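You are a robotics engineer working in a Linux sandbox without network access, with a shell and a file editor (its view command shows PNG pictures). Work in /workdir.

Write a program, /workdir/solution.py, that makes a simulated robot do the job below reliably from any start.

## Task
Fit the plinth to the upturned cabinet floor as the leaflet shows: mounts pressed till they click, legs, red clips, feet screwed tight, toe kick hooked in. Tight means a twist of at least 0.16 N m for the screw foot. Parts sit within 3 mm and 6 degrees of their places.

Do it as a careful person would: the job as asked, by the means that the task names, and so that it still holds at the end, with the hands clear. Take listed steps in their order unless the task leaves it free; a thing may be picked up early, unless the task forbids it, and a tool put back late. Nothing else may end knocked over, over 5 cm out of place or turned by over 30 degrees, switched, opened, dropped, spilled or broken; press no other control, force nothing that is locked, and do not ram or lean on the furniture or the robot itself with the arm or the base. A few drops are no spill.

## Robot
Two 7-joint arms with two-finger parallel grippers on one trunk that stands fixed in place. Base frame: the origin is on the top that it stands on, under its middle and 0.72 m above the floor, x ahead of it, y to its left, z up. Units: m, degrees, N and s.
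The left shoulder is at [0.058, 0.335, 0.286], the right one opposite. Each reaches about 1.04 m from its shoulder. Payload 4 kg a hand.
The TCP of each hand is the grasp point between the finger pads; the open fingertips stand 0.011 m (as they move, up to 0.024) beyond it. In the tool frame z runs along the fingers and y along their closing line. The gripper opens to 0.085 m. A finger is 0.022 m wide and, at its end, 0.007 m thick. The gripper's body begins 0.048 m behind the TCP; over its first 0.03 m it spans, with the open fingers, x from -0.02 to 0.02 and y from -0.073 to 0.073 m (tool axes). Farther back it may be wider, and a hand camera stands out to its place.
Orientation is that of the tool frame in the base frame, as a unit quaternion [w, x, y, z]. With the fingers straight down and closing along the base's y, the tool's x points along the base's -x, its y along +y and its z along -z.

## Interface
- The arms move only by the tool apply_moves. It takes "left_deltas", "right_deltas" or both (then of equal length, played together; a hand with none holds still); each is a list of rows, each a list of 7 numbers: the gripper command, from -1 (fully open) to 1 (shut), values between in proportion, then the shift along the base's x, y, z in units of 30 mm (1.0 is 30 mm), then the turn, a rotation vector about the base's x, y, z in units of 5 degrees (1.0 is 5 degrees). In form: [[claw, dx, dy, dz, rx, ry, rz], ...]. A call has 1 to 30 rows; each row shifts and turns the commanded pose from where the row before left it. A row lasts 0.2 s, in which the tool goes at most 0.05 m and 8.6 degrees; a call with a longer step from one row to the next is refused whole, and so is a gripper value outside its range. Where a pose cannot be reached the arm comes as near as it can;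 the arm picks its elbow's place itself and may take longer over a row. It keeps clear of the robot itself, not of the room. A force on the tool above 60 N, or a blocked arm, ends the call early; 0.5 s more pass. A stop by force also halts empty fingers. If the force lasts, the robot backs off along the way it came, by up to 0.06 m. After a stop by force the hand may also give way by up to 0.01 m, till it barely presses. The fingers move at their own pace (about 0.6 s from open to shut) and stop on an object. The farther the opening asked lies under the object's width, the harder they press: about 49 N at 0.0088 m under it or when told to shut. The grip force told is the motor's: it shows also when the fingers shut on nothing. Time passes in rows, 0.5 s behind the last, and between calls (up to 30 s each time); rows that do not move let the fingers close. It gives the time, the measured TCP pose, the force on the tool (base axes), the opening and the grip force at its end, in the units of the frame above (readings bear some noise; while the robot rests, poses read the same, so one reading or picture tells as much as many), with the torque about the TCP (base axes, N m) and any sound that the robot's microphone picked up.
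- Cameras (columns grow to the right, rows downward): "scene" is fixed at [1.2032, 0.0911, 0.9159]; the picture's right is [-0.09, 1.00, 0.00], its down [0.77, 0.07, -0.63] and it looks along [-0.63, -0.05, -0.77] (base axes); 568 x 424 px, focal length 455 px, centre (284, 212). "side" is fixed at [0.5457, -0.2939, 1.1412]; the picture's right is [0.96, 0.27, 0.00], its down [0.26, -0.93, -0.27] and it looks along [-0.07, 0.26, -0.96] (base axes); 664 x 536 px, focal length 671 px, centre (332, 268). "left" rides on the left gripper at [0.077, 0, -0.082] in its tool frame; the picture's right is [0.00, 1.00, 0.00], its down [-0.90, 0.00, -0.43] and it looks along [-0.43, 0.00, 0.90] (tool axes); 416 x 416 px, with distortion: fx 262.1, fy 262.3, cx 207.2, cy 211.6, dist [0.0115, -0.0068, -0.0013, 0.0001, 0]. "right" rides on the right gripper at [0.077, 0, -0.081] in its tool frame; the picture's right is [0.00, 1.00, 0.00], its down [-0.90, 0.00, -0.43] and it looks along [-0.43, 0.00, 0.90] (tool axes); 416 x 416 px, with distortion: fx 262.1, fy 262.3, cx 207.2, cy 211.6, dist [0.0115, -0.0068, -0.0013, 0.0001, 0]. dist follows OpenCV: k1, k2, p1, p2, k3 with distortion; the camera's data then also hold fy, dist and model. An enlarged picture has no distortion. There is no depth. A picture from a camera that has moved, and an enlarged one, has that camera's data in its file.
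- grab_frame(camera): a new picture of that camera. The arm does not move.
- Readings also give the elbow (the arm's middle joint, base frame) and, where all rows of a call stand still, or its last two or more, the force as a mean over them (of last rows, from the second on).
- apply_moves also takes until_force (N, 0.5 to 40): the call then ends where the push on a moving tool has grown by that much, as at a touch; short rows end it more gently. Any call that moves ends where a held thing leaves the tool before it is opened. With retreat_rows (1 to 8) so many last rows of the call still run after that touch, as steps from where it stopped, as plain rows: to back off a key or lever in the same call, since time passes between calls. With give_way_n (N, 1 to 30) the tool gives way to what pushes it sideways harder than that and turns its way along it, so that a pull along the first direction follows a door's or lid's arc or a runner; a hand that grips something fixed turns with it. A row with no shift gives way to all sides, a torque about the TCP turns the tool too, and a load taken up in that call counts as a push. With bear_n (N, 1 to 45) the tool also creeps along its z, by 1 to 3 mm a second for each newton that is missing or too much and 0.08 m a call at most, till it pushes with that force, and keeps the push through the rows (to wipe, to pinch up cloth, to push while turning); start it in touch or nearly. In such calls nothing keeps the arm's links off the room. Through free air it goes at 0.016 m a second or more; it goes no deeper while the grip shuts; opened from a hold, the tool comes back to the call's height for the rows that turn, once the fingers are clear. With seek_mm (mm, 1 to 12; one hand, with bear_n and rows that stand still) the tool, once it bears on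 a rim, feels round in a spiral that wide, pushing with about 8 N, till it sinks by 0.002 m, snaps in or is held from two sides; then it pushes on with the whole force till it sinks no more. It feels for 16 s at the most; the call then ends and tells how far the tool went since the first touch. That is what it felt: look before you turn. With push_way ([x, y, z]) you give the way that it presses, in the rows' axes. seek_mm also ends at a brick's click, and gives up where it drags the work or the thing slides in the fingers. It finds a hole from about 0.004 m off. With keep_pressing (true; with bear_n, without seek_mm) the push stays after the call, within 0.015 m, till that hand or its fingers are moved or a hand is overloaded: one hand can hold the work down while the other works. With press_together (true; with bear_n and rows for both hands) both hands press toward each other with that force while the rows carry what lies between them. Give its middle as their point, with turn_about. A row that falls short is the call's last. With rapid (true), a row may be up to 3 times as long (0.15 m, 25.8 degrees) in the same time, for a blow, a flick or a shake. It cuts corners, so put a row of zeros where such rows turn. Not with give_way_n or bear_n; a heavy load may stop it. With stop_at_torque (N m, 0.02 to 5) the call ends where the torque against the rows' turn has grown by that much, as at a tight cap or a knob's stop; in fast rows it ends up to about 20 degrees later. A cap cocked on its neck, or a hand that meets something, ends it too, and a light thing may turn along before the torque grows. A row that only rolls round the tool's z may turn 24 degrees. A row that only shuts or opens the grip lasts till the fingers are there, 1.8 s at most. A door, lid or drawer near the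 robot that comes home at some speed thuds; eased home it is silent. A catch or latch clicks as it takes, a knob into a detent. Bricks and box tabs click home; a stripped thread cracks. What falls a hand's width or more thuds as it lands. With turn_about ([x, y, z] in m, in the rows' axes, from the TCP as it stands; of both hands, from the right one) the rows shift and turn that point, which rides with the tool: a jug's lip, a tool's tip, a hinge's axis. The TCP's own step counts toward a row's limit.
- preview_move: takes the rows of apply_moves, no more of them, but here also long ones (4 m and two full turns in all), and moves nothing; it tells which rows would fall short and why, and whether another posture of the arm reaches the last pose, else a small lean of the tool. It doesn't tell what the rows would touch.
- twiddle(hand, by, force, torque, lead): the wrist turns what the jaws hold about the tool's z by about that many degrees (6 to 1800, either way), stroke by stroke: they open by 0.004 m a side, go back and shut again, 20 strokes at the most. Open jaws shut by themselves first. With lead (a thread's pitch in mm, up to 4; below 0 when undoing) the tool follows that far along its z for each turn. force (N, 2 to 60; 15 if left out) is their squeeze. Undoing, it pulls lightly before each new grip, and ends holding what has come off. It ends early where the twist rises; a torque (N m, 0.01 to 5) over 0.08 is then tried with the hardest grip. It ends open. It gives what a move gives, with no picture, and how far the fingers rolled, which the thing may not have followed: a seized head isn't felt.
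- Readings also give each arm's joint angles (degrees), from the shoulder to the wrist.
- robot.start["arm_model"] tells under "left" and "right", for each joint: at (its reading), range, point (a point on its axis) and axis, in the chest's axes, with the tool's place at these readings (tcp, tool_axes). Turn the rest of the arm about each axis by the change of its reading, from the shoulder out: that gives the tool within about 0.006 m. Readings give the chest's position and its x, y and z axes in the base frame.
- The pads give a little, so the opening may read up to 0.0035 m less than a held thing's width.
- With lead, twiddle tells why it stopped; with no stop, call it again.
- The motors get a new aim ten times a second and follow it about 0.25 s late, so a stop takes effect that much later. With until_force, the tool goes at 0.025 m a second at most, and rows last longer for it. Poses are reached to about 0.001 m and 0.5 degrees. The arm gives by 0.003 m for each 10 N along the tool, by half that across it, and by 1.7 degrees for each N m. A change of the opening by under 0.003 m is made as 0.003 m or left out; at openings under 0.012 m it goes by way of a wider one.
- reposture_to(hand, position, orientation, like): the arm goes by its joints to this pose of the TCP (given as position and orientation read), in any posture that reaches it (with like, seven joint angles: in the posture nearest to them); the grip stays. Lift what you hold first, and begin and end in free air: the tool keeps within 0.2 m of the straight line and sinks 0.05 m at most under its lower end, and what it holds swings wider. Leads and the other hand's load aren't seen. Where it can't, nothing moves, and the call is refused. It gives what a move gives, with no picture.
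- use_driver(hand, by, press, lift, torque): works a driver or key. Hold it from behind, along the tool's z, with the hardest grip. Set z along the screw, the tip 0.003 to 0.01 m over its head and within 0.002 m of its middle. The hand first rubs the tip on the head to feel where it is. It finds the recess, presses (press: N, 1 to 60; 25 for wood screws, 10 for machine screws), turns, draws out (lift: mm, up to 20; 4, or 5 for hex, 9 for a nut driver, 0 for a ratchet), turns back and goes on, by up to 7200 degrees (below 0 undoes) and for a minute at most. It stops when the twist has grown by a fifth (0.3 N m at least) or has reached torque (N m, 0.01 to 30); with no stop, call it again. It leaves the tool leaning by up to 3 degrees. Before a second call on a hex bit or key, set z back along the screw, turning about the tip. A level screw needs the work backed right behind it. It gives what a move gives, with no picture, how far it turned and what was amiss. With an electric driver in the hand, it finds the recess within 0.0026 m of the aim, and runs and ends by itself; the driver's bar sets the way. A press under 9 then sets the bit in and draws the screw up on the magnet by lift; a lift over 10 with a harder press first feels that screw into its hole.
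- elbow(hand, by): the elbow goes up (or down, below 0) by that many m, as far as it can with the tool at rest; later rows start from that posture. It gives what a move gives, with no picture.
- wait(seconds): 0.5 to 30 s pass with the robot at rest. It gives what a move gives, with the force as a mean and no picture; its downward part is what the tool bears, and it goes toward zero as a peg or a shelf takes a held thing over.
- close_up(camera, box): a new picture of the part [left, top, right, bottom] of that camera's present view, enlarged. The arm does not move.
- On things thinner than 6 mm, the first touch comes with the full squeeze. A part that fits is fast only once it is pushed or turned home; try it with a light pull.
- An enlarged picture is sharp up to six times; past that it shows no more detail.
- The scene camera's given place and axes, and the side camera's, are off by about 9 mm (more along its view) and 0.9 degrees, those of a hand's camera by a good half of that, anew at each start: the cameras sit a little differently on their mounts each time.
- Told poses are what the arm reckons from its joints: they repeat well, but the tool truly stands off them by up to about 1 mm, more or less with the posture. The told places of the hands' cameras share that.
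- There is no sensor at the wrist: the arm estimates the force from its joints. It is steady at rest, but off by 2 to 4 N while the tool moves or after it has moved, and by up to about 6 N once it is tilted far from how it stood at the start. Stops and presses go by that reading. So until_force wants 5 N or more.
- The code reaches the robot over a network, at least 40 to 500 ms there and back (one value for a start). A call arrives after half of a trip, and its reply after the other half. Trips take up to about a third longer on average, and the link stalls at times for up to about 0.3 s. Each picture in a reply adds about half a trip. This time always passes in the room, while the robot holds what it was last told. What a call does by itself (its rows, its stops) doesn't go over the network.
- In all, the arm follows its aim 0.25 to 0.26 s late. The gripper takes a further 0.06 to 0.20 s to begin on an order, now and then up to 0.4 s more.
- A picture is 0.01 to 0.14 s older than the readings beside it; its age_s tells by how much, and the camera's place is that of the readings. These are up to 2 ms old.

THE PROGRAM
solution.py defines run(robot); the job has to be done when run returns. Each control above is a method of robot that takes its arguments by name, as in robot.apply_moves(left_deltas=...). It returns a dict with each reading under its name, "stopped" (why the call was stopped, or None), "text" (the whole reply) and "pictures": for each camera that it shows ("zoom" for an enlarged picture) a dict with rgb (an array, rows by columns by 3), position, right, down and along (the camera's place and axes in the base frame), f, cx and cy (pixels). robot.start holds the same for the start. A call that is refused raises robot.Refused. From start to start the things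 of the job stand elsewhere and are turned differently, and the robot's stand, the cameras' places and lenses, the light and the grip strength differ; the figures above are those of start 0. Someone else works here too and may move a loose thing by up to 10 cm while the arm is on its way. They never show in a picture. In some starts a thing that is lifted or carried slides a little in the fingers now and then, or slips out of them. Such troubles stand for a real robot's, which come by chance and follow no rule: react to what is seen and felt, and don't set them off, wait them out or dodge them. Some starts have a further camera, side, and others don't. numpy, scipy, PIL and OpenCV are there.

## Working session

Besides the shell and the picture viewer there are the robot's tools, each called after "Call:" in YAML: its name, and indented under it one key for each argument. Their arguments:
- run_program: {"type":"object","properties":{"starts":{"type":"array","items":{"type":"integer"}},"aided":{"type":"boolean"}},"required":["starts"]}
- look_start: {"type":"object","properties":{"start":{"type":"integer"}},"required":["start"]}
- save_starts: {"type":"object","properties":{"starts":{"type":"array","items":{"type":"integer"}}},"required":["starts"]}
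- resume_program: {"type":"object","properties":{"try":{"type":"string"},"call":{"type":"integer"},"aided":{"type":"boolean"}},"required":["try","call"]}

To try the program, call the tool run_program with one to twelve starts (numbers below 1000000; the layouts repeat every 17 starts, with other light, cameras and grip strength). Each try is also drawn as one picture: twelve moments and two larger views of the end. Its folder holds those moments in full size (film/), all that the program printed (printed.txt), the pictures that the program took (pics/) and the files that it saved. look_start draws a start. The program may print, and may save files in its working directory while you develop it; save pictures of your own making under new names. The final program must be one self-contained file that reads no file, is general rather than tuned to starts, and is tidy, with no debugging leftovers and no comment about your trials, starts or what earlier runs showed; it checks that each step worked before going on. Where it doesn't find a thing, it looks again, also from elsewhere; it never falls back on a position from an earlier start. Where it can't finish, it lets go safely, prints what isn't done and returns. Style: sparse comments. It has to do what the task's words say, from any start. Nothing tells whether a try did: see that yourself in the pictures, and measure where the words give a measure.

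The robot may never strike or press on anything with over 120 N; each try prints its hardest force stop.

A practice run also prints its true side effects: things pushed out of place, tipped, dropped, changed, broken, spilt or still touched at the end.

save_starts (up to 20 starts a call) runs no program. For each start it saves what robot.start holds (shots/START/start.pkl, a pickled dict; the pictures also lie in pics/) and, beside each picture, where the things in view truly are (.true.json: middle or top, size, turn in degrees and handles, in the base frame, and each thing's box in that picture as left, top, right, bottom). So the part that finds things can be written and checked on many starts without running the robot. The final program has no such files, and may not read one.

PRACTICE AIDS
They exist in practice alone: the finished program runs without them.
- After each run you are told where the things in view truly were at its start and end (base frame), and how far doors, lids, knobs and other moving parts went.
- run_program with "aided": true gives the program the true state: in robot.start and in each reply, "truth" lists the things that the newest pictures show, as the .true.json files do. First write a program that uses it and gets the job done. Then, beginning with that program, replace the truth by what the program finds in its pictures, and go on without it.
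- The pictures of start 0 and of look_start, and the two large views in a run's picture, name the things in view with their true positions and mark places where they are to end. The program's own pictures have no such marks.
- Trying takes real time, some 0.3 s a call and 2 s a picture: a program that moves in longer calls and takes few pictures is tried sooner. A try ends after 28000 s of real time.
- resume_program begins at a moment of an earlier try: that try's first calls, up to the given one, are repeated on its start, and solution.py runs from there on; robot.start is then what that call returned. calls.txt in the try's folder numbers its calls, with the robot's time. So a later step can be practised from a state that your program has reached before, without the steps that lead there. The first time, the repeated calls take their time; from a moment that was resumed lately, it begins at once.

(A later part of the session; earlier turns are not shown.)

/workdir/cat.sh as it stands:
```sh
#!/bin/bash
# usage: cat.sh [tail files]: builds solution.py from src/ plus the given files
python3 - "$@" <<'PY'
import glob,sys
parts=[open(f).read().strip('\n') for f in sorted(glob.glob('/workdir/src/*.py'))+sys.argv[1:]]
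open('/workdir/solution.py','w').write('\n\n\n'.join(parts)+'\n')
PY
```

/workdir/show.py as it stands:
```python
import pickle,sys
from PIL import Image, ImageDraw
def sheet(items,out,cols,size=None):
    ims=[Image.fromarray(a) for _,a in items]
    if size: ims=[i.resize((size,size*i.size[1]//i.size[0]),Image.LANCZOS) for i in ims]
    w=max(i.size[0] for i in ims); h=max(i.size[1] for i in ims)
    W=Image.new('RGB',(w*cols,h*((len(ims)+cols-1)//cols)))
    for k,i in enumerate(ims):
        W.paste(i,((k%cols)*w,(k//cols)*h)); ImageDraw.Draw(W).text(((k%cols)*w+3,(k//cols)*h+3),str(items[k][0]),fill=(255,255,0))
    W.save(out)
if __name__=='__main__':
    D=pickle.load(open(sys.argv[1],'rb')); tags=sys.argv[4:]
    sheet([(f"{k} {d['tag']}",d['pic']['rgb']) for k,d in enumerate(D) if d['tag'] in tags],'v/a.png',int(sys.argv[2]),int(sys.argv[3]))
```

```bash
cd /workdir && cat src/k_scout.py src/l_job.py
```

```text
# ---------------------------------------------------------------- keeping track of the parts

NEEDED = {MOUNT: 4, LEG: 4, CLIP: 2, FOOT: 4, KICK: 1}
SEARCHES = (((KICK,), (0.05,)), ((MOUNT, FOOT), (0.016,)), ((CLIP,), (0.008,)), ((LEG,), (0.013, 0.04)))
AT_REST = firm((8, 8, 1), (2, 2, 8))
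SEATED = firm((3, 3, 0.7), (1.5, 1.5, 2))


def patch(T, hx, hy):
    return place(T, grid(np.linspace(-hx, hx, 5), np.linspace(-hy, hy, 5), 0.035).reshape(-1, 3))


def corners(*things, margin=0.01):
    """Points round things that have a shape and a pose."""
    return np.vstack([place(T, shape.corners + margin * np.sign(shape.corners)) for shape, T in things])


class Scout:
    """Finds the jig and the parts, and finds them again when they have moved."""

    def __init__(self, rig):
        self.rig = rig

    def find_jig(self):
        rig = self.rig
        views = [camera.panorama(3) for camera in rig.fixed]
        tries = itertools.product((0.55, 0.4), (0, 0.2, -0.2))
        while True:
            for view in views:
                jig = find_floor(view)
                if jig is not None:
                    return jig, views
            middle = next(tries, None)
            if middle is None:
                raise Trouble("the cabinet floor was not found")
            views.append(rig.look(patch(pose((*middle, 0)), 0.15, 0.15), 0.5, views[len(rig.fixed):]))

    def survey(self):
        """Measures the cameras by the floor's holes and finds all that stands round the floor."""
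        rig = self.rig
        jig, views = self.find_jig()
        screen = outline(np.array([slab(-200, 200, 330, 400, 0, 230), slab(-160, 160, 152, 160, 0, 112)]))
        rig.fixtures = [Body(JIG, jig), Body(NEXT_TABLE, jig), Body([slab(-680, 640, -200, 480, 0, 130)], jig),
                        Body([slab(-280, 280, 240, 480, 0, 265)], jig, screen)]
        floor = patch(jig @ pose(0.02 * Y), 0.15, 0.12)
        for arm, x in zip(rig.arms[::-1], (-0.33, 0.35)):
            wide, near, seer = [], [], arm.other if arm.camera.dazzled else arm
            for _ in range(3):
                wide.append(rig.look(patch(jig @ pose((x, 0.055, 0)), 0.15, 0.2), 0.45, wide, [seer], 3))
            while len(near) < 2 or len(near) < 5 and np.sum(np.array(calibrate(near, jig)[1]) >= 6) < 2:
                near.append(rig.look(floor, 0.38, near + wide[-1:], [arm]))
            views += wide + near
        rig.jig, counts = calibrate(views, jig)
        rig.fixed = [camera for camera, count in zip(rig.fixed, counts) if count >= 6]
        views = [view for view in views if view.camera in rig.fixed or view.camera.arm and not view.camera.dazzled]
        balance(views, rig.jig)
        rig.fixtures = []
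        search = self.search(views)
        sheets = search.parts((LEAFLET,), (0.1,), most=1)
        stand = [Body(sheets[0].solids, sheets[0].T, LEAFLET.shape), easel(sheets[0].T)] if sheets else [
            Body([slab(-280, 280, 240, 480, 0, 265)], rig.jig, screen)]
        rig.fixtures = [Body(JIG, rig.jig), Body(NEXT_TABLE, rig.jig), *stand, *search.heaps("orange")]
        self.update(views)

    def search(self, views, but=()):
        return Search(views, self.rig.jig, self.rig.known(but))

    def missing(self, kinds=tuple(NEEDED)):
        return sum(max(0, NEEDED[kind] - sum(part.kind is kind for part in self.rig.parts)) for kind in kinds)

    def loose(self, kind):
        held = [arm.load for arm in self.rig.arms]
        return [part for part in self.rig.parts if part.kind is kind and not part.seated and part not in held]

    def update(self, views, doubts=()):
        """Forgets the loose parts that are no longer where they were, and searches for all that are missing."""
        for part in [part for kind in NEEDED for part in self.loose(kind)]:
            some = [view for view in views if view.frames(part.T[:3, 3])]
            T, worth = None, 0
            if len(some) > 1:
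                T, worth = self.search(some, [part]).follow(part.kind, part.T, AT_REST / 10)
            if T is None and (worth > 0.9 or part in doubts):
                self.rig.parts.remove(part)
            elif T is not None and (worth > 1.5 or part in doubts):
                part.T = T
        search = self.search(views)
        for higher in (0, 0.03, 0.06, 0.09):
            for kinds, heights in SEARCHES:
                self.rig.parts += search.parts(kinds, np.add(heights, higher), most=self.missing(kinds))

    def rescan(self, middle, doubts=()):
        """Looks at the bench round a point from three sides."""
        views = []
        for _ in range(3):
            views.append(self.rig.look(patch(pose(middle * (1, 1, 0)), 0.1, 0.1), 0.38, views))
        self.update(views + [camera.panorama(3) for camera in self.rig.fixed], doubts)

    def wanted(self, kind, near):
        """The loose parts of a kind; if none is known, the bench is searched from a point outward."""
        areas = place(self.rig.jig, grid((-0.48, -0.24, 0, 0.24, 0.48), (-0.03, 0.22)).reshape(-1, 3))
        for middle in sorted(areas, key=lambda middle: np.linalg.norm(middle - near)):
            if not self.loose(kind):
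                self.rescan(middle)
        return self.loose(kind)

    def confirm(self, part, views, stiffness, shift, spin):
        """Refits a part; tells whether it is within so many mm and degrees of where it was thought to be."""
        T, _ = self.search(views, [part]).follow(part.kind, part.T, stiffness)
        if T is None or not part.kind.near(T, part.T, shift, spin):
            return False
        part.T = T
        return True

    def glance(self, arm, *parts):
        return arm.camera.close_up(corners(*((part.shape, part.T) for part in parts)))

    def inspect(self, arm, views):
        """Measures how the part sits in the fingers, between whose pads it may have slid or turned."""
        if arm.load.kind is KICK and len(views) < 2:
            return False  # its own hand sees it only edge-on
        part, kind, search = arm.load, arm.load.kind, self.search(views, [arm.load])
        pads = arm.T @ pose((fingertip(arm.held) - 0.01) * Z)

        def rated(T):
            found, outer, length = search.traced(kind, T, views)
            weight = length * (1 + outer)
            return found @ weight / (weight.sum() + 10) - np.dot(kind.apart(T, part.T), (4, 0.002)), T

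        def tried(T, spin=20):
            return best(map(rated, search.refits(kind, T, firm((4, 0.6, 3), (1, spin, 1), arm.T[:3, :3]))))

        found = [tried(part.T, 8)]
        if search.judge(kind, found[0][1], views)[2] < 0.8 or not kind.near(found[0][1], part.T, 2, 2):
            moves = itertools.product((0, 15, -15, 30, -30), (0, 0.006, -0.006), (0, 0.007, -0.007))
            others = [tried(pads @ pose((x, 0, z), turn(Y, spin)) @ inv(pads) @ part.T) for spin, x, z in moves]
            found += [best((other, tried(other[1]))) for other in sorted(others, key=lambda other: other[0])[-5:]]
        T = best(found)[1]
        if search.judge(kind, T, views)[2] < 0.6:
            return False
        part.T, arm.grip = T, inv(arm.T) @ T
        return True
# ---------------------------------------------------------------- the job

TIGHT = 0.26
PITCH = 1.85


def layout(jig):
    """All seats, in the leaflet's order."""
    def at(corner, z):
        return jig @ pose(corner + z * MM * Z)

    mounts = [Seat(MOUNT, at(corner, 38), 12) for corner in CORNERS]
    legs = [Seat(LEG, at(corner, 78.5), 19, [mount], (0, 0, 18)) for corner, mount in zip(CORNERS, mounts)]
    clips = [Seat(CLIP, at(corner, 64), 51, [leg], (0, 0, 28.5), 55) for corner, leg in zip(CORNERS[:2], legs)]
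    feet = [Seat(FOOT, at(corner, 132), 2, [leg], (0, 0, 41.5)) for corner, leg in zip(CORNERS, legs)]
    return mounts + legs + clips + feet + [Seat(KICK, at(-94.25 * MM * Y, 81), 13, clips, (0, -31, 8), 95)]


class Job:
    def __init__(self, robot):
        self.rig = Rig(robot)
        self.scout = Scout(self.rig)
        self.seats = []
        self.doubts = []
        self.spoilt = False
        self.baffled = 0

    # ---- taking

    def travel(self, arm, q, tool):
        """Goes to a posture on the way to a tool pose, which is shunned if that fails."""
        arm.other.park()
        try:
            arm.go(q)
        except Trouble:
            self.rig.failures.append((arm, tool))
            raise

    def seize(self, arm, part, tool, grasp, width):
        """From in front of the part: comes in, shuts and checks the width."""
        start = arm.T
        arm.slide(backed(tool, np.linalg.norm(tool[:3, 3] - start[:3, 3]) - 0.005))
        arm.slide(tool, pace=0.005, until_force=10)
        if np.linalg.norm(arm.T[:3, 3] - tool[:3, 3]) < 0.003:
            opening = arm.width
            arm.jaws(0)
            if abs(arm.width - width) < 0.004:
                arm.load, arm.held, arm.grip = part, arm.width, inv(grasp)
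                return
            arm.jaws(opening)
        arm.slide(start, pace=0.02)
        self.rig.failures.append((arm, tool))
        raise Trouble(f"the {arm.side} hand missed the {part.kind.name}")

    def take(self, part, arm, tool, grasp, width, spare, q):
        self.travel(arm, q, tool)
        arm.jaws(width + 2 * spare)
        self.doubts.append(part)
        before = part.T
        found_again = part.unseen is not None and part.kind.near(before, part.unseen, 3, 5)
        if not self.scout.confirm(part, [self.scout.glance(arm, part)], AT_REST, 6, 10) and not found_again:
            part.unseen = before
            self.rig.failures.append((arm, tool))
            raise Trouble(f"the {part.kind.name} is not seen where it was")
        self.seize(arm, part, part.T @ inv(before) @ tool, grasp, width)
        self.doubts.remove(part)
        self.spoilt, self.baffled = False, 0
        lying = arm.T
        if arm.slide(shifted(arm.T, lift(part) * Z), pace=0.005, until_force=30):
            arm.slide(lying, pace=0.005, until_force=10)
            self.doubts.append(self.release(arm))
            self.rig.failures.append((arm, tool))
            self.adopt(part.kind)
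            raise Trouble(f"the {part.kind.name} is held fast")
        self.scout.inspect(arm, [self.scout.glance(arm, part)])

    def fetch(self, kind, seats):
        """Takes a part for one of the seats, or else one that is in the way."""
        loose = self.scout.wanted(kind, self.rig.jig[:3, 3])
        if not loose:
            raise Stuck(f"a {kind.name} was not found")
        astray = [part for part in loose if support(self.rig.jig, part.T[:3, 3]) >= FLOOR_TOP - MM]
        planner = Planner(self.rig, kind, seats, loose)
        plan = planner.pick(astray)[1] or planner.pick(loose)[1]
        if plan is None and self.baffled:
            plan = self.clearing(loose + seats)
        if plan is None:
            self.doubts.append(loose[0])
            self.baffled += 1
            raise (Trouble if self.baffled < 4 else Stuck)(f"no way to take a {kind.name}")
        self.take(*plan)

    def clearing(self, things):
        """A plan to take the loose part that lies nearest to the things."""
        others = [part for kind in NEEDED if kind is not things[0].kind for part in self.scout.loose(kind)]
        gaps = [min(np.linalg.norm(part.T[:3, 3] - thing.T[:3, 3]) for thing in things) for part in others]
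        plans = (Planner(self.rig, others[k].kind, [], [others[k]]).pick([others[k]])[1]
                 for k in np.argsort(gaps) if gaps[k] < 0.12)
        return next(filter(None, plans), None)

    def release(self, arm):
        part, arm.load = arm.load, None
        arm.jaws(arm.held + 0.011)
        arm.slide(backed(arm.T, 0.02), pace=0.008)
        arm.slide(backed(arm.T, BACK - 0.02), pace=0.02)
        return part

    def hand_over(self, arm, grasp, width, q, p):
        part, taker = arm.load, arm.other
        tool = arm.forward(q)[2]
        self.travel(arm, q, tool)
        self.scout.inspect(arm, [self.scout.glance(arm, part)])
        taker.jaws(width + 0.012)
        self.rig.failures.append((arm, tool))
        taker.go(p)
        self.scout.confirm(part, [self.scout.glance(taker, part)], firm((2, 2, 2), (2, 2, 2)), 6, 8)
        self.seize(taker, part, part.T @ grasp, grasp, width)
        self.rig.failures.pop()
        self.release(arm)
        self.spoilt = False
        arm.park()
        taker.settle()
        self.scout.inspect(taker, [self.scout.glance(taker, part)])

    # ---- fitting

    def deliver(self, arm, seats):
        """Brings the held part to a seat if it can, else to a rest or to the other hand."""
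        planner = Planner(self.rig, arm.load.kind, seats)
        cost, plan = planner.upright(arm, inv(arm.grip), arm.held)
        if cost > HANDING + 1 and seats:
            other, meeting = planner.meeting(arm)
            if other < cost:
                return self.hand_over(arm, *meeting)
        seat, goal, q = plan or planner.anyhow(arm)[1] or (None,) * 3
        if seat is None:
            raise Stuck(f"no way to set the {arm.load.kind.name} down")
        tool = goal @ inv(arm.grip)
        self.travel(arm, q, tool)
        self.rig.failures.append((arm, tool))
        if seat in seats:
            self.insert(arm, seat, goal)
            self.rig.rested = 0
        else:
            self.set_down(arm, goal)
            self.rig.rested += 1
        self.rig.failures.pop()

    def set_down(self, arm, goal):
        self.scout.inspect(arm, [self.scout.glance(arm, arm.load)])
        tool = goal @ inv(arm.grip)
        arm.slide(shifted(tool, 0.02 * Z))
        arm.slide(shifted(tool, -0.008 * Z), pace=0.002, until_force=8)
        part = self.release(arm)
        if not self.scout.confirm(part, [self.scout.glance(arm, part)], AT_REST, 6, 10):
            self.doubts.append(part)

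    def measure(self, arm, spots, helped=False):
        """Pictures of the spots, by the other hand too if need be; the held part is measured in them."""
        views = [arm.camera.close_up(spots)]
        if helped or not self.scout.inspect(arm, views):
            views.append(self.rig.look(spots, 0.3, views, [arm.other], 1))
            arm.other.park()
            self.scout.inspect(arm, views)
        return views

    def aim(self, arm, seat, goal, helped):
        """Measures the held part and what takes it in the same pictures; gives the goal as they show it."""
        part, bases = arm.load, [base.part for base in seat.bases]
        spots = corners((part.shape, part.T), *((base.shape, base.T) for base in bases))
        views = self.measure(arm, np.vstack([spots, place(goal, part.shape.corners)]), helped)
        if not bases:
            holes = place(self.rig.jig, HOLES)
            misses = [spot - hole for view in views for spot in dark_spots(view, goal[:3, 3], 0.04) for hole in holes
                      if np.linalg.norm(spot - hole) < 0.005]
            return shifted(goal, np.mean(misses, 0) if misses else 0)
        if not all([self.scout.confirm(base, views, SEATED, 5, 6) for base in bases]):
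            self.audit(seat.bases)
            arm.other.park()
        seen = np.array([place(base.T, seat.mouth) for base in bases])
        meant = np.array([place(base.kind.nearest(base.T, base.part.T), seat.mouth) for base in seat.bases])
        if len(bases) > 1:
            spin = heading(seen[1] - seen[0]) - heading(meant[1] - meant[0])
        else:
            spin = heading(bases[0].kind.nearest(bases[0].T, seat.T)[:3, 0]) - heading(seat.T[:3, 0])
        return pose(goal[:3, 3] + (seen - meant).mean(0) * (1, 1, 0), turn(Z, wrap(spin)) @ goal[:3, :3])

    def poise(self, arm, seat, goal):
        """Brings the held part to just over its seat, allowing for any slide in the fingers; gives the tool's goal."""
        for _ in range(3):
            grip, tool = arm.grip, goal @ inv(arm.grip)
            if tilt(tool) > STEEPEST[seat.kind] + 8:
                raise Trouble(f"the {seat.kind.name} has turned in the fingers")
            arm.slide(shifted(tool, max(arm.T[2, 3] - tool[2, 3], seat.depth + 0.01) * Z))
            arm.slide(shifted(tool, (seat.depth + 0.008) * Z), pace=0.005, until_force=10)
            arm.settle()
            self.scout.inspect(arm, [self.scout.glance(arm, arm.load)])
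            if seat.kind.near(arm.grip, grip, 1.2, 2):
                break
        arm.grip = grip
        return tool

    def lower(self, arm, seat, goal):
        """Slides the held part into its seat; tells whether it went in."""
        part, tool = arm.load, self.poise(arm, seat, goal)
        free = arm.force
        self.rig.heard.clear()
        arm.slide(shifted(tool, -0.008 * Z), pace=0.002, until_force=9)
        short = part.T[2, 3] - goal[2, 3]
        if short < max(seat.depth - 0.006, 0.003):
            # Once in, a part that binds is pushed on: pulling it back would draw out the part under it.
            if short > 0.003:
                arm.slide(shifted(arm.T, -(short + 0.01) * Z), pace=0.002, until_force=15)
            if self.home(arm, goal, free):
                return True
        arm.slide(shifted(arm.T, seat.hover * Z), pace=0.005, until_force=30)
        arm.slide(peeping(tool, seat.hover))
        return False

    def insert(self, arm, seat, goal):
        part = arm.load
        if not any(self.lower(arm, seat, self.aim(arm, seat, goal, k > 0)) for k in range(3)):
            self.spoilt = True
            raise Trouble(f"the {part.kind.name} did not go in")
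        if part.kind is FOOT:
            self.catch(arm)
        elif part.kind is KICK:
            arm.slide(shifted(arm.T, (seat.T - part.T)[:3, 3] * (1, 1, 0)), pace=0.001, until_force=8)
        self.release(arm)
        part.T = part.kind.nearest(seat.T, part.T)
        if not self.scout.confirm(part, [self.scout.glance(arm, part)], SEATED, 4, 6) and part.kind is not MOUNT:
            self.doubts.append(part)
            raise Trouble(f"the {part.kind.name} is not seen in its place")
        seat.fill(part)

    def home(self, arm, goal, free):
        """Whether a part that is down may be let go: a mount must click, the toe kick not stand beside its clips."""
        part = arm.load
        if part.kind is not KICK:
            return part.kind is not MOUNT or self.press(arm, free)
        with contextlib.suppress(Trouble):
            self.measure(arm, corners((part.shape, part.T)))
        return np.linalg.norm(part.T[:2, 3] - goal[:2, 3]) < 0.005

    def press(self, arm, free):
        """Pushes down, harder and harder; tells whether it clicked."""
        for _ in range(16):
            if "snap" in self.rig.heard or arm.force[2] - free[2] > 50:
                break
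            arm.slide(shifted(arm.aim, -0.004 * Z), pace=0.002)
        arm.slide(arm.T, pace=0.004)
        return "snap" in self.rig.heard

    def catch(self, arm):
        """The first half turn of a foot, without letting go."""
        count = CATCH // 8
        arm.rows([(0, 0, -(PITCH * 8 / 360 + 0.1) / 30, 0, 0, -8 / 5)] * count, arm.aim,
                 turn_about=(arm.load.T[:3, 3] - arm.T[:3, 3]).tolist(), stop_at_torque=0.5)
        arm.aim = arm.T

    def tighten(self, seat):
        part = seat.part
        _, plan = screwing(self.rig, part)
        if plan is None:
            raise Stuck("no way to turn a foot")
        arm, tool, q = plan
        self.travel(arm, q, tool)
        arm.jaws(0.054)
        self.scout.confirm(part, [self.scout.glance(arm, part)], firm((3, 3, 1), (2, 2, 2)), 4, 6)
        tool[:2, 3] = part.T[:2, 3]
        arm.slide(backed(tool, 0.04))
        stopped = arm.slide(tool, pace=0.005, until_force=10)
        for _ in range(0 if stopped else 6):
            stopped = self.rig.call("twiddle", hand=arm.side, by=1080, force=20, torque=TIGHT, lead=PITCH)["stopped"]
            arm.aim = arm.T
            if stopped:
                arm.jaws(0.054)
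            if stopped and ("twist" in stopped or "nothing" in stopped):
                break
        arm.jaws(0.054)
        arm.slide(backed(arm.T), pace=0.02)
        part.T = shifted(seat.T, -SCREWED * Z)
        down = self.scout.confirm(part, [self.scout.glance(arm, part)], firm((3, 3, 3), (2, 2, 2)), 4, 6)
        seat.done = down and "torque asked" in (stopped or "")
        if not seat.done:
            self.rig.failures.append((arm, tool))
            self.doubts.append(seat.empty())
            seat.unthreaded = not down and not stopped
            raise Trouble("the foot is not tight yet")

    # ---- checking

    def adopt(self, *kinds):
        """Takes note of parts that are found in their seats."""
        for seat in self.seats:
            for part in self.scout.loose(seat.kind) if seat.kind in kinds else ():
                if not (seat.part or seat.unthreaded) and all(base.part for base in seat.bases) and seat.holds(part):
                    seat.fill(part)

    def look_again(self):
        part = self.doubts[0]
        if part in self.scout.loose(part.kind):
            self.scout.rescan(part.T[:3, 3], [part])
            self.adopt(LEG, CLIP, FOOT, KICK)
        self.doubts.remove(part)

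    def audit(self, seats):
        """Looks at fitted parts from several sides, and opens the seats of those that are not there."""
        unsure, views = [seat for seat in seats if seat.part and seat.kind is not MOUNT], []
        while unsure and len(views) < 4:
            views.append(self.rig.look(np.array([seat.T[:3, 3] for seat in unsure]), 0.35, views))
            if len(views) > 1:
                unsure = [seat for seat in unsure if not (
                    self.scout.confirm(seat.part, views, SEATED, 6, 8) and seat.holds(seat.part))]
        for seat in unsure[::-1]:
            above = [other for other in self.seats if other.part and seat in other.bases]
            if all(other.kind is CLIP for other in above):
                self.doubts += [one.empty() for one in (seat, *above)]
        if self.doubts:
            raise Trouble(f"a {self.doubts[0].kind.name} is not seen in its place")

    # ---- the whole

    def step(self):
        """Does the next thing; tells whether all is done."""
        waiting = [seat for seat in self.seats if not seat.done]
        seats = [seat for seat in waiting if seat.kind is waiting[0].kind]
        holder = next((arm for arm in self.rig.arms if arm.load), None)
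        if not self.seats:
            self.begin()
        elif holder and not holder.holding:
            self.lose(holder)
        elif holder:
            self.deliver(holder, [seat for seat in seats if seat.kind is holder.load.kind and not self.spoilt])
        elif self.doubts:
            self.look_again()
        elif self.spoilt or not waiting:
            self.spoilt = False
            self.audit(self.seats)
            return not waiting
        elif any(seat.part for seat in seats):
            self.tighten(next(seat for seat in seats if seat.part))
        else:
            self.fetch(waiting[0].kind, seats)
        return False

    def lose(self, arm):
        self.doubts.append(arm.load)
        arm.load = None
        arm.jaws(arm.held + 0.011)
        arm.slide(shifted(arm.T, 0.06 * Z), pace=0.01)

    def begin(self):
        for arm in self.rig.arms:
            arm.slide(shifted(arm.T, max(0, 0.38 - arm.T[2, 3]) * Z))
        for arm in self.rig.arms:
            arm.park()
        self.scout.survey()
        self.seats = layout(self.rig.jig)

    def work(self):
        troubles = 0
        for _ in range(200):
            try:
                if self.step():
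                    return
            except Trouble as trouble:
                troubles += 1
                if troubles > 25:
                    raise
                print(f"Trying again: {trouble}.")
        raise Stuck("the work makes no headway")

    def let_go(self, arm):
        """Sets down what is still held: on a rest if it can, else on whatever is under it."""
        try:
            self.deliver(arm, [])
        except (Trouble, Stuck):
            if arm.holding:
                arm.slide(shifted(arm.T, -arm.T[2, 3] * Z), pace=0.01, until_force=8)
                self.release(arm)

    def withdraw(self):
        """Leaves the hands empty and clear of the work."""
        for arm in self.rig.arms:
            with contextlib.suppress(Trouble):
                if arm.holding:
                    self.let_go(arm)
            arm.load = None
        for arm in self.rig.arms:
            try:
                arm.park()
            except Trouble:
                arm.slide(shifted(arm.T, 0.1 * Z), until_force=15)


def run(robot):
    job = Job(robot)
    try:
        job.work()
    except (Trouble, Stuck) as reason:
        left = [seat.kind.name for seat in job.seats if not seat.done] or ["all parts"] * (not job.seats)
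        print(f"Stopped: {reason}. Not done: {', '.join(left) or 'the last check'}.")
    finally:
        job.withdraw()
```

```bash
cd /workdir && ./cat.sh && python3 -m pyflakes solution.py 2>&1 | head; awk 'length>120{print FILENAME": "FNR": "length}' solution.py; python3 -c "import solution" ; cat t13.py; cat tail.py; cat dev.py
```

```text
python3.13: No module named pyflakes
from dev import *
import os
KINDS={k.name:k for k in (MOUNT,LEG,CLIP,FOOT,KICK,LEAFLET)}
if os.path.exists('data/grasps.pkl') and 'fresh' not in sys.argv:
    for n,g in pickle.load(open('data/grasps.pkl','rb')).items(): KINDS[n].__dict__['grasps']=g
else: pickle.dump({n:k.grasps for n,k in KINDS.items() if k is not LEAFLET},open('data/grasps.pkl','wb'))
class Fake:
    class Refused(Exception): pass
    def __init__(s,n): s.start=pickle.load(open(f'shots/{n}/start.pkl','rb'))
def setq(arm,q):
    arm.q=q; arm.T=arm.forward(q)[2]
    if arm.load: arm.load.T=arm.T@arm.grip
def world(s):
    rig=Rig(Fake(s)); d,J,m=pickle.load(open(f'data/{s}.pkl','rb')); rig.jig=J
    ps=[Part(KINDS[n],T) for n,T,j in pickle.load(open(f'data/parts{s}.pkl','rb'))]
    if s==2: ps=ps[:-1]
    rig.parts=ps[1:]; rig.fixtures=[Body(JIG,J,JIG_SHAPE),Body(NEXT_TABLE,J),ps[0],easel(ps[0].T),*[Body(x,J) for x in pickle.load(open(f'data/rag{s}.pkl','rb'))]]
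    for arm in rig.arms:
        arm.swing=lambda a,q,arm=arm:(rig.moves.append(abs(q-arm.q).max()/20+1),arm.load and HS.append((arm.load.kind.name,(arm.forward(np.linspace(a,q,20))[2]@arm.grip)[:,2,3].mean(),abs(q-arm.q).max()/20+1)),setq(arm,q))
        arm.slide=lambda T,arm=arm:slide(arm,T)
    rig.moves=[]; rig.call=lambda *a,**k:None
    for arm in rig.arms: arm.settle=lambda:None; arm.aim=arm.T
    return rig
def slide(arm,T):
    q,st=arm.postures(T); c=np.nan_to_num(abs(q-arm.q).max(-1),nan=999); setq(arm,q[c.argmin()])
def seats(rig,kind):
    return [s for s in layout(rig.jig) if s.kind is kind]
def old(rig,kind):
    at=lambda c,z,a=0:rig.jig@pose(c+z*MM*Z,turn(Z,a))
    return {MOUNT:[Seat(at(c,38),.012) for c in CORNERS],LEG:[Seat(at(c,78.5),.019) for c in CORNERS],CLIP:[Seat(at(c,64),.064) for c in CORNERS[:2]],
      FOOT:[Seat(at(c,132),.002) for c in CORNERS],KICK:[Seat(at(-94.25*MM*Y,81),.055)]}[kind]
HS=[]
def sim(s):
    HS.clear()
    rig=world(s); out=[]; t0=time.time()
    for arm in rig.arms: slide(arm,shifted(arm.T,Z*max(0,.38-arm.T[2,3])))
    for arm in rig.arms: arm.park()
    for kind in (MOUNT,LEG,CLIP,FOOT,KICK):
        todo=seats(rig,kind); n=0; out.append('|'+kind.name[0])
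        while todo and n<10:
            n+=1
            loose=[p for p in rig.parts if p.kind is kind and not p.seated]
            cost,plan=Planner(rig,kind,todo,loose).pick(loose)
            if plan is None: out.append('NOPICK'); break
            part,arm,tool,grasp,width,spare,q=plan
            txt=f"{arm.side[0]}{cost:.0f}"+('' if spare==.009 else f's{spare*1e3:.0f}')
            try:
                arm.other.park(); arm.width=min(.085,width+2*spare); arm.go(q); slide(arm,tool)
                arm.load,arm.held,arm.width=part,width,width; arm.grip=inv(grasp); slide(arm,shifted(tool,lift(part)*Z))
                while True:
                    P=Planner(rig,kind,todo,[]); c,put=P.upright(arm,inv(arm.grip),arm.held); rest=put is not None and put[0] not in todo
                    c3,meet=P.meeting(arm) if c>11 else (np.inf,None)
                    if c3<c:
                        g2,w2,q1,q2=meet; arm.other.park(); arm.go(q1); o=arm.other; o.width=w2+.012; o.go(q2); slide(o,part.T@g2)
                        o.load,o.held,o.width,o.grip=part,w2,w2,inv(g2); arm.load=None; arm.width+=.01; slide(arm,backed(arm.T)); arm.park(); arm=o; txt+=f'H{c3:.0f}'; continue
                    if P.anyhow(arm)[1] is None: txt+='(noany)'
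                    break
                if put is None: out.append(txt+'NOPUT'); break
                seat,goal,q=put; arm.go(q); slide(arm,goal@inv(arm.grip)); part.T=goal; arm.load=None; arm.width+=.01; slide(arm,backed(arm.T))
                txt+=f"{'R' if rest else ''}>{c:.0f}"
                if not rest: todo.remove(seat); part.seated=True
                if kind is FOOT and not rest: c,(a,tl,q)=screwing(rig,part); a.other.park(); a.go(q); txt+=f'T{a.side[0]}{c:.0f}'; part.T=shifted(goal,-.011*Z)
            except Trouble as e: txt+=str(e); out.append(txt); break
            out.append(txt)
    print(s,' '.join(out),f'cpu {time.time()-t0:.0f} moves {len(rig.moves)} {sum(rig.moves):.0f}s',' '.join(f'{k[0]}:{np.average([h for n,h,t in HS if n==k],weights=[t for n,h,t in HS if n==k])*1e3:.0f}/{max(h for n,h,t in HS if n==k)*1e3:.0f}/{sum(t for n,h,t in HS if n==k):.0f}s' for k in dict.fromkeys(n for n,h,t in HS)),flush=True)
if __name__=='__main__':
    for s in sys.argv[1:]:
        if s!='fresh': sim(int(s))
import resource,pickle,time,os,traceback,builtins
LOGF=open('log.txt','w'); CALLF=open('mycalls.txt','w')
np.set_printoptions(precision=1,suppress=True,linewidth=200)
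T0=time.time(); STATE={'t':0,'truth':{},'n':0,'off':0}
def log(*a):
    for f in (LOGF,CALLF): builtins.print(f"[{STATE['t']:.0f}s #{STATE['rig'].calls if 'rig' in STATE else 0}]",*a,file=f,flush=True)
def print(*a): log('PRINT',*a); builtins.print(f"{STATE['t']:.0f}",*a)
KINDS={k.name:k for k in (MOUNT,LEG,CLIP,FOOT,KICK,LEAFLET)}
KN={'leg mount':MOUNT,'square plinth leg':LEG,'toe kick clip':CLIP,'screw foot':FOOT,'toe kick':KICK,'plinth leaflet':LEAFLET}
CEN={CLIP:(0,-.0105,0),KICK:(0,.0087,0),LEAFLET:turn(X,30)@(0,.022,0)}
def versus(kind,T):
    c=place(T,CEN.get(kind,(0,0,0))); ts=[t for t in STATE['truth'].values() if KN.get(t['name']) is kind]
    if not ts: return ''
    t=min(ts,key=lambda t:np.linalg.norm(c-t['centre'])); n=360/len(kind.turns)
    return f"err {(c-t['centre'])*1e3} tilt {angle(T[:3,2],Z):.1f}/{t['tilt']} yaw {0 if kind.round else (heading(T[:3,0])-t['yaw']+n/2)%n-n/2:.1f}"
def injig(T): return (place(inv(STATE['rig'].jig),T[:3,3])*1e3).round(1) if STATE['rig'].jig is not None else T[:3,3]*1e3
_call=Rig.call
def call(self,name,**k):
    STATE['rig']=self
    try: r=_call(self,name,**k)
    except Trouble as e: log('REFUSED',name,e); raise
    STATE['t']=r.get('time_s',STATE['t'])
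    if name=='close_up' and k['camera']==STATE.get('dazzle'): p=r['pictures']['zoom']; p['rgb']=np.clip(p['rgb']*3.2,0,255).astype(np.uint8)
    if r.get('truth'): STATE['truth']=dict(enumerate(r['truth']))
    extra={a:v for a,v in r.items() if a.startswith('the ') or a=='heard'}
    side=k.get('hand') or ('left' if 'left_deltas' in k else 'right' if 'right_deltas' in k else None)
    txt=f"{name} {side or ''} "+str({a:v for a,v in k.items() if a in ('until_force','seek_mm','by','camera')})
    if side:
        arm=self.arms[side=='right']; txt+=f" p {injig(arm.T)} F {arm.force} w {arm.width*1e3:.1f} q {arm.q.round()}"
    builtins.print(f"[{STATE['t']:.0f}s #{self.calls}]   ",txt,r.get('stopped') or '',extra or '',file=CALLF,flush=True)
    if name=='twiddle': log('twiddle',r['text'][-420:].replace('\n',' | ')) if OPT.get('tw') else 0
    if any('leant' in a or 'heard' in a and v!='snap' for a,v in extra.items()) or r.get('stopped') and not any(w in r['stopped'] for w in ('as much as was asked','torque asked')): log('NOTE',name,side,r.get('stopped'),extra)
    return r
Rig.call=call
def snap(view,items,tag,crop=None):
    im=np.ascontiguousarray(np.clip(255*(view.rgb/255)**0.6,0,255).astype(np.uint8))
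    for (shape,T),col in zip(items,[(0,255,0),(255,0,255)]+[(255,255,0)]*30):
        for p in view.project(in_sight(shape,T,view)[0]): cv2.circle(im,(int(p[0]*16),int(p[1]*16)),12,col,-1,cv2.LINE_AA,4)
    cv2.imwrite(f"f{STATE['rig'].calls:04d}_{tag}.jpg",im[...,::-1],[cv2.IMWRITE_JPEG_QUALITY,88])
def keep(views,tag,**more):
    pickle.dump(dict(views=[dict(pic={**v.pic,'rgb':cv2.imencode('.png',v.pic['rgb'])[1]},cam=v.camera.name,told=v.camera.told,mount=v.camera.mount,board=getattr(v.camera,'board',None),tool=v.tool,hands=v.state[0],q=v.state[1]) for v in views],truth=list(STATE['truth'].values()),jig=STATE['rig'].jig,**more),open(f"p{STATE['rig'].calls:04d}_{tag}.pkl",'wb'))
_view=Camera.view
def view(self,picture):
    v=_view(self,picture); v.pic={a:picture[a] for a in ('rgb','f','cx','cy')}; v.state=[(a.width,a.T) for a in self.rig.arms],[a.q for a in self.rig.arms]; return v
Camera.view=view
_follow=Search.follow
def follow(self,kind,T,stiffness):
    got=[]; judge=self.judge; self.judge=lambda k,P,v:(got.append((judge(k,P,v),P)),got[-1][0])[1]
    r=_follow(self,kind,T,stiffness); del self.judge; j,P=max(got,key=lambda g:g[0][0]); P=kind.nearest(P,T)
    who=traceback.extract_stack(limit=3)[1].name
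    if who!='update' or r[0] is None:
        log(f"  {who} {kind.name} {'ok' if r[0] is not None else 'NONE'} col {j[1]:.2f} out {j[2]:.2f} w {j[3]:.1f} moved {(P[:3,3]-T[:3,3])*1e3} {rotvec(P[:3,:3]@T[:3,:3].T)}",versus(kind,P))
    if who!='update' and (who!='inspect' or r[0] is not None or STATE.get('lastbad')!=STATE['rig'].calls):
        if r[0] is None: STATE['lastbad']=STATE['rig'].calls
        STATE['n']+=1
        for i,v in enumerate(self.views): snap(v,[(kind.shape,P)],f"{STATE['n']}{who}{i}")
        keep(self.views,f"{STATE['n']}{who}",kind=kind.name,T=T,stiffness=stiffness,found=P,known=[(b.kind.name,b.T) for b in self.known if isinstance(b,Part)])
    return r
Search.follow=follow
_inspect=Scout.inspect
def inspect(self,arm,views):
    part=arm.load; T=part.T; t=time.process_time(); r=_inspect(self,arm,views); P=part.T
    j=self.search(views,[part]).judge(part.kind,P,views)
    log(f"  inspect {part.kind.name} {'ok' if r else 'NONE'} col {j[1]:.2f} out {j[2]:.2f} w {j[3]:.1f} moved {(P[:3,3]-T[:3,3])*1e3} {rotvec(P[:3,:3]@T[:3,:3].T)} cpu {time.process_time()-t:.0f}",versus(part.kind,P))
    STATE['n']+=1
    for i,v in enumerate(views): snap(v,[(part.kind.shape,P)],f"{STATE['n']}inspect{i}")
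    keep(views,f"{STATE['n']}inspect",kind=part.kind.name,T=T,found=P,held=arm.held,armT=arm.T,known=[(b.kind.name,b.T) for b in self.rig.parts if b is not part])
    return r
Scout.inspect=inspect
_update=Scout.update
def update(self,views,doubts=()):
    before=list(self.rig.parts); t=time.process_time(); keep(views,'update',known=[(b.kind.name,b.T,b.seated) for b in before]); _update(self,views,doubts)
    log(f"update cpu {time.process_time()-t:.0f} missing {self.missing()} gone",[p.kind.name for p in before if p not in self.rig.parts],'new',[(p.kind.name,injig(p.T).round().astype(int).tolist(),round(angle(p.T[:3,2],Z))) for p in self.rig.parts if p not in before])
Scout.update=update
def traced(cls,name,tell):
    f=getattr(cls,name)
    def g(self,*a,**k):
        log(name,tell(self,*a)); return f(self,*a,**k)
    setattr(cls,name,g)
traced(Job,'seize',lambda s,arm,part,tool,grasp,width:f"{arm.side} {part.kind.name} at {injig(part.T)} tilt {tilt(tool):.0f} grasp tilt {tilt(grasp):.0f} width {width*1e3:.0f}")
traced(Job,'insert',lambda s,arm,seat,goal:f"{arm.side} {seat.kind.name} at {injig(seat.T)} tilt {tilt(arm.T):.0f}")
for n in ('hand_over','set_down','lose','let_go'): traced(Job,n,lambda s,arm,*a:arm.side)
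traced(Job,'tighten',lambda s,seat:injig(seat.T)); traced(Job,'audit',lambda s,x:len(x)); traced(Job,'clearing',lambda s,t:''); traced(Scout,'rescan',lambda s,m,*a:injig(pose(m)))
_slide=Arm.slide
def slide(self,T,pace=0.04,**o):
    r=_slide(self,T,pace,**o)
    if o.get('until_force') in (8,9) and self.load: log('  contact',f"{(self.T[2,3]-T[2,3])*1e3-8:.1f}",'' if r else 'NO STOP',(self.T[:2,3]-T[:2,3])*1e3)
    return r
Arm.slide=slide
_press=Job.press
def press(self,arm,free):
    top=[0]; _r=arm.read
    def read(reply): _r(reply); top[0]=max(top[0],arm.force[2]-free[2])
    arm.read=read
    try: r=_press(self,arm,free)
    finally: del arm.read
    log('  press',r,f"{top[0]:.0f} N"); return r
Job.press=press
_aim=Job.aim
def aim(self,arm,seat,goal,helped):
    r=_aim(self,arm,seat,goal,helped); log('  aim',(r[:3,3]-goal[:3,3])*1e3,rotvec(r[:3,:3]@goal[:3,:3].T)); return r
Job.aim=aim
def save(job):
    rig=job.rig; idx=lambda p:None if p is None else rig.parts.index(p)
    cams=rig.fixed+[a.camera for a in rig.arms]
    pickle.dump(dict(start=STATE['start'],calls=rig.calls,jig=rig.jig,cams={c.name:(c.mount,getattr(c,'board',None)) for c in cams},
        fixtures=[(b.solids,b.T,b.shape is not None) for b in rig.fixtures],parts=[(p.kind.name,p.T,p.seated) for p in rig.parts],
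        seats=[(idx(s.part),s.done) for s in job.seats],arms=[(a.claw,idx(a.load),a.grip,a.held) for a in rig.arms]),open(f'c{rig.calls:04d}.pkl','wb'))
_step=Job.step
def step(self):
    if self.seats and all(x.load is None or x.load in self.rig.parts for x in self.rig.arms) and not self.doubts:
        STATE['rig'].call('wait',seconds=.5); save(self); log('==',f"real {time.time()-T0:.0f} cpu {time.process_time():.0f} rss {resource.getrusage(0).ru_maxrss//1024}")
        w=[s for s in self.seats if not s.done]
        if OPT.get('until') and w and w[0].kind.name==OPT['until']: raise Stuck('dev stop')
    return _step(self)
Job.step=step
OPT=eval(open('/workdir/opt.txt').read()) if os.path.exists('/workdir/opt.txt') else {}
if os.path.exists('/workdir/data/grasps.pkl'):
    for n,g in pickle.load(open('/workdir/data/grasps.pkl','rb')).items(): KINDS[n].__dict__['grasps']=g
DROP={'n':-1,'plan':None,'now':None}
def drop(arm,stage):
    if arm.load and DROP['now']==stage:
        DROP['now']=None; log('INJECT drop',arm.load.kind.name,'stage',stage,injig(arm.load.T))
        for c in (max(-1,1-2*(arm.held+.012)/.085),1): r=arm.rig.call('apply_moves',**{arm.side+'_deltas':[[c,0,0,0,0,0,0]]})
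        arm.checked(r)
if OPT.get('drop'):
    _take=Job.take; _swing=Arm.swing; _aim2=Job.aim; _lower=Job.lower
    def take(self,part,arm,*a):
        if DROP['plan'] is None:
            DROP['rng']=g=np.random.default_rng(int(abs(self.rig.jig[0,3])*1e9)); DROP['plan']={int(k):int(g.choice([0,1,1,1,2,2])) for k in g.choice(14+OPT['drop'],OPT['drop'],replace=False)}
            DROP['kick']=g.random()<OPT.get('kick',0); log('PLAN',DROP['plan'],DROP['kick'])
        _take(self,part,arm,*a); DROP['n']+=1; DROP['now']=DROP['plan'].get(DROP['n']) if part.kind is not KICK else None
        if part.kind is KICK and DROP['kick']: DROP['kick']=False; DROP['now']=int(DROP['rng'].choice([0,1,1,2]))
        drop(arm,0)
    def swing(self,start,goal):
        if self.load and DROP['now']==1:
            _swing(self,start,start+DROP['rng'].uniform(.3,.9)*(goal-start)); drop(self,1)
        return _swing(self,start,goal)
    def aim2(self,arm,*a): drop(arm,2); return _aim2(self,arm,*a)
    Job.take,Arm.swing,Job.aim=take,swing,aim2
_init=Job.__init__; _work=Job.work
def init(self,robot):
    self.resumed=None
    if robot.start.get('time_s',0)>0:
        t=robot.start['time_s']; C=self.resumed=pickle.load(open(OPT['resume'],'rb'))
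        class Proxy:
            start=C['start']
            def __getattr__(s,n): return getattr(robot,n)
        _init(self,Proxy()); rig=self.rig; STATE['start']=C['start']; rig.jig=C['jig']; rig.calls=C['calls']
        rig.fixed=[c for c in rig.fixed if c.name in C['cams']]
        for c in rig.fixed+[a.camera for a in rig.arms]: c.mount,c.board=C['cams'][c.name]
        rig.fixtures=[Body(s,T,(LEAFLET.shape if len(s)==1 else outline(s)) if sh else None) for s,T,sh in C['fixtures']]
        for n,T,seated in C['parts']: rig.parts.append(Part(KINDS[n],T)); rig.parts[-1].seated=seated
        self.seats=layout(rig.jig)
        for s,(i,done) in zip(self.seats,C['seats']): s.part,s.done=None if i is None else rig.parts[i],done
        for a,(claw,i,grip,held) in zip(rig.arms,C['arms']): a.claw,a.load,a.grip,a.held=claw,None if i is None else rig.parts[i],grip,held; a.read(robot.start); a.aim=a.T
    else:
        STATE['start']={k:v for k,v in robot.start.items() if k!='truth'}; STATE['start']['pictures']={n:{**p,'rgb':np.broadcast_to(np.uint8(0),p['rgb'].shape[:2]+(0,))} for n,p in robot.start['pictures'].items()}
        P=robot.start['pictures']; h=int(abs(P['scene']['position'][0])*1e4+.5)%4
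        if OPT.get('dazzle') and max(np.median(p['rgb']) for p in P.values())<220 and h<3:
            STATE['dazzle']=n=('left','right','left')[h]; P[n]['rgb']=np.clip(P[n]['rgb']*3.2,0,255).astype(np.uint8); print('DAZZLE',n)
        _init(self,robot)
    STATE['rig']=self.rig
def work(self):
    try:
        if OPT.get('exp'): exec(open(OPT['exp']).read(),{**globals(),'job':self})
        else: _work(self)
    except (Trouble,Stuck): raise
    except Exception: log(traceback.format_exc()); raise
    finally: log('END',f"real {time.time()-T0:.0f} cpu {time.process_time():.0f} done",sum(s.done for s in self.seats))
Job.__init__,Job.work=init,work
import glob,pickle,sys,time
import numpy as np
np.set_printoptions(precision=4,suppress=True,linewidth=170)
for _f in sorted(glob.glob('/workdir/src/*.py')): exec(compile(open(_f).read(),_f,'exec'),globals())
from show import sheet
def overlay(view,items,scale=1):
    im=np.clip(255*(view.rgb/255)**0.6,0,255).astype(np.uint8)
    if scale!=1: im=cv2.resize(im,None,fx=scale,fy=scale,interpolation=cv2.INTER_CUBIC)
    for shape,T in items:
        P,_,ol=in_sight(shape,T,view); ol=ol.any(1)
        for p,o in zip((view.project(P)+.5)*scale-.5,ol):
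            cv2.circle(im,(int(p[0]*16),int(p[1]*16)),12,(0,255,0) if o else (0,200,255),-1,cv2.LINE_AA,4)
    return im
class FakeCam:
    def __init__(s,name,told): s.name=name; s.told=s.mount=told; s.arm=name in('left','right'); s.dazzled=False
CH=[Chain([.06,.33,.2858]),Chain([.06,-.33,.2858])]
def load(path):
    D=pickle.load(open(path,'rb')); cams={}; views=[]
    for d in D['views']:
        c=cams.setdefault(d['cam'],FakeCam(d['cam'],d['told'])); v=View(d['pic'],c,d['tool'])
        v.hands=[(hand(w).shape,T) for w,T in d['hands']]; v.links=np.vstack([x for c,q in zip(CH,d['q']) for x in Arm.links(c,q)[:2]]); v.q=d['q']; views.append(v)
    return views,D['truth']
def u8(v): return np.clip(v.rgb,0,255).astype(np.uint8)
ALL=list(range(16))+[50]
def survey(s):
    d,J,m=pickle.load(open(f'/workdir/data/{s}.pkl','rb')); vs,tr=load(d+'/survey.pkl')
    for v in vs: v.camera.mount=m[v.camera.name]; v.T=v.tool@v.camera.mount
    return vs,tr,J
def crops(views,items,centre,r=.06,size=230,mask=None):
    out=[]
    for k,v in enumerate(views):
        if not v.shows(np.array([centre]))[0]: continue
        c=v.project(np.array(centre)); h=r*v.f/v.depth(np.array(centre)); s=size/2/h
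        A=np.array([[s,0,size/2-s*c[0]],[0,s,size/2-s*c[1]]])
        rgb=255*(v.rgb/255)**.7
        if mask is not None: rgb=rgb*(.5+.5*mask[v][...,None]/255)
        im=np.ascontiguousarray(np.clip(cv2.warpAffine(rgb,A,(size,size)),0,255).astype(np.uint8))
        for (shape,T),col in zip(items,[(0,255,0),(255,0,255),(255,255,0)]*9):
            for p in v.project(in_sight(shape,T,v)[0])*s+A[:,2]: cv2.circle(im,(int(p[0]*16),int(p[1]*16)),10,col,-1,cv2.LINE_AA,4)
        out.append((k,im))
    return out

KINDS={k.name:k for k in (MOUNT,LEG,CLIP,FOOT,KICK,LEAFLET)}
def loadp(path):
    D=pickle.load(open(path,'rb')); cams={}; views=[]
    for d in D['views']:
        c=cams.setdefault(d['cam'],FakeCam(d['cam'],d['told'])); c.mount=d['mount']; c.board=d['board']
        v=View({**d['pic'],'rgb':cv2.imdecode(d['pic']['rgb'],1)},c,d['tool'])
        v.hands=[(hand(w).shape,T) for w,T in d['hands']]; v.links=np.vstack([x for c,q in zip(CH,d['q']) for x in Arm.links(c,q)[:2]]); v.q=d['q']; views.append(v)
    D['views']=views
    return D
import os
if os.path.exists('/workdir/data/grasps.pkl'):
    for _n,_g in pickle.load(open('/workdir/data/grasps.pkl','rb')).items(): KINDS[_n].__dict__['grasps']=_g
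def restore(path,qs,widths=None):
    C=pickle.load(open(path,'rb'))
    class Fake:
        start=C['start']
        class Refused(Exception): pass
    job=Job(Fake()); rig=job.rig; rig.jig=C['jig']; rig.calls=C['calls']
    for c in rig.fixed+[a.camera for a in rig.arms]:
        if c.name in C['cams']: c.mount,c.board=C['cams'][c.name]
    rig.fixtures=[Body(s,T,(LEAFLET.shape if len(s)==1 else outline(s)) if sh else None) for s,T,sh in C['fixtures']]
    for n,T,seated in C['parts']: rig.parts.append(Part(KINDS[n],T)); rig.parts[-1].seated=seated
    job.seats=layout(rig.jig)
    for s,(i,done) in zip(job.seats,C['seats']): s.part,s.done=None if i is None else rig.parts[i],done
    for k,(a,(claw,i,grip,held)) in enumerate(zip(rig.arms,C['arms'])):
        a.claw,a.load,a.grip,a.held=claw,None if i is None else rig.parts[i],grip,held
        a.q=np.array(qs[k] if qs else C['q'][k],float); a.T=a.aim=a.forward(a.q)[2]; a.width=held if a.load else .06
    return job
```

```bash
cd /workdir && timeout 550 python3 t13.py 1 9 2>&1 | tail -5; cp solution.py clean_028.py; wc solution.py; du -sh runs; df -h /workdir | tail -1
```

```text
1 |m l2>0 l1>0 l2>1 r2>0 |l l1>0 l1>0 l2>1 l12H12>1 |c l2>1 r13R>8 r2>0 |f l2>1Tl0 l2>0Tl0 l4>0Tl0 l14H14>1Tr0 |t r2>1 cpu 85 moves 62 214s m:97/104/16s l:143/183/24s c:124/156/15s f:151/189/23s t:208/211/10s
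9 |m l1>0 l2>1 l2>1 r4>2 |l l1>0 l2>1 l12H11>1 l11H11>0 |c l2>0 l9>7 |f l3>0Tl0 l4>0Tl0 l14H13>0Tr0 r14H14>1Tl0 |t l1>1 cpu 124 moves 70 222s m:95/101/18s l:148/184/26s c:141/154/11s f:159/195/34s t:216/219/5s
  2167  13100 105050 solution.py
11G	runs
/dev/vda        252G   13G   69G  16% /
```

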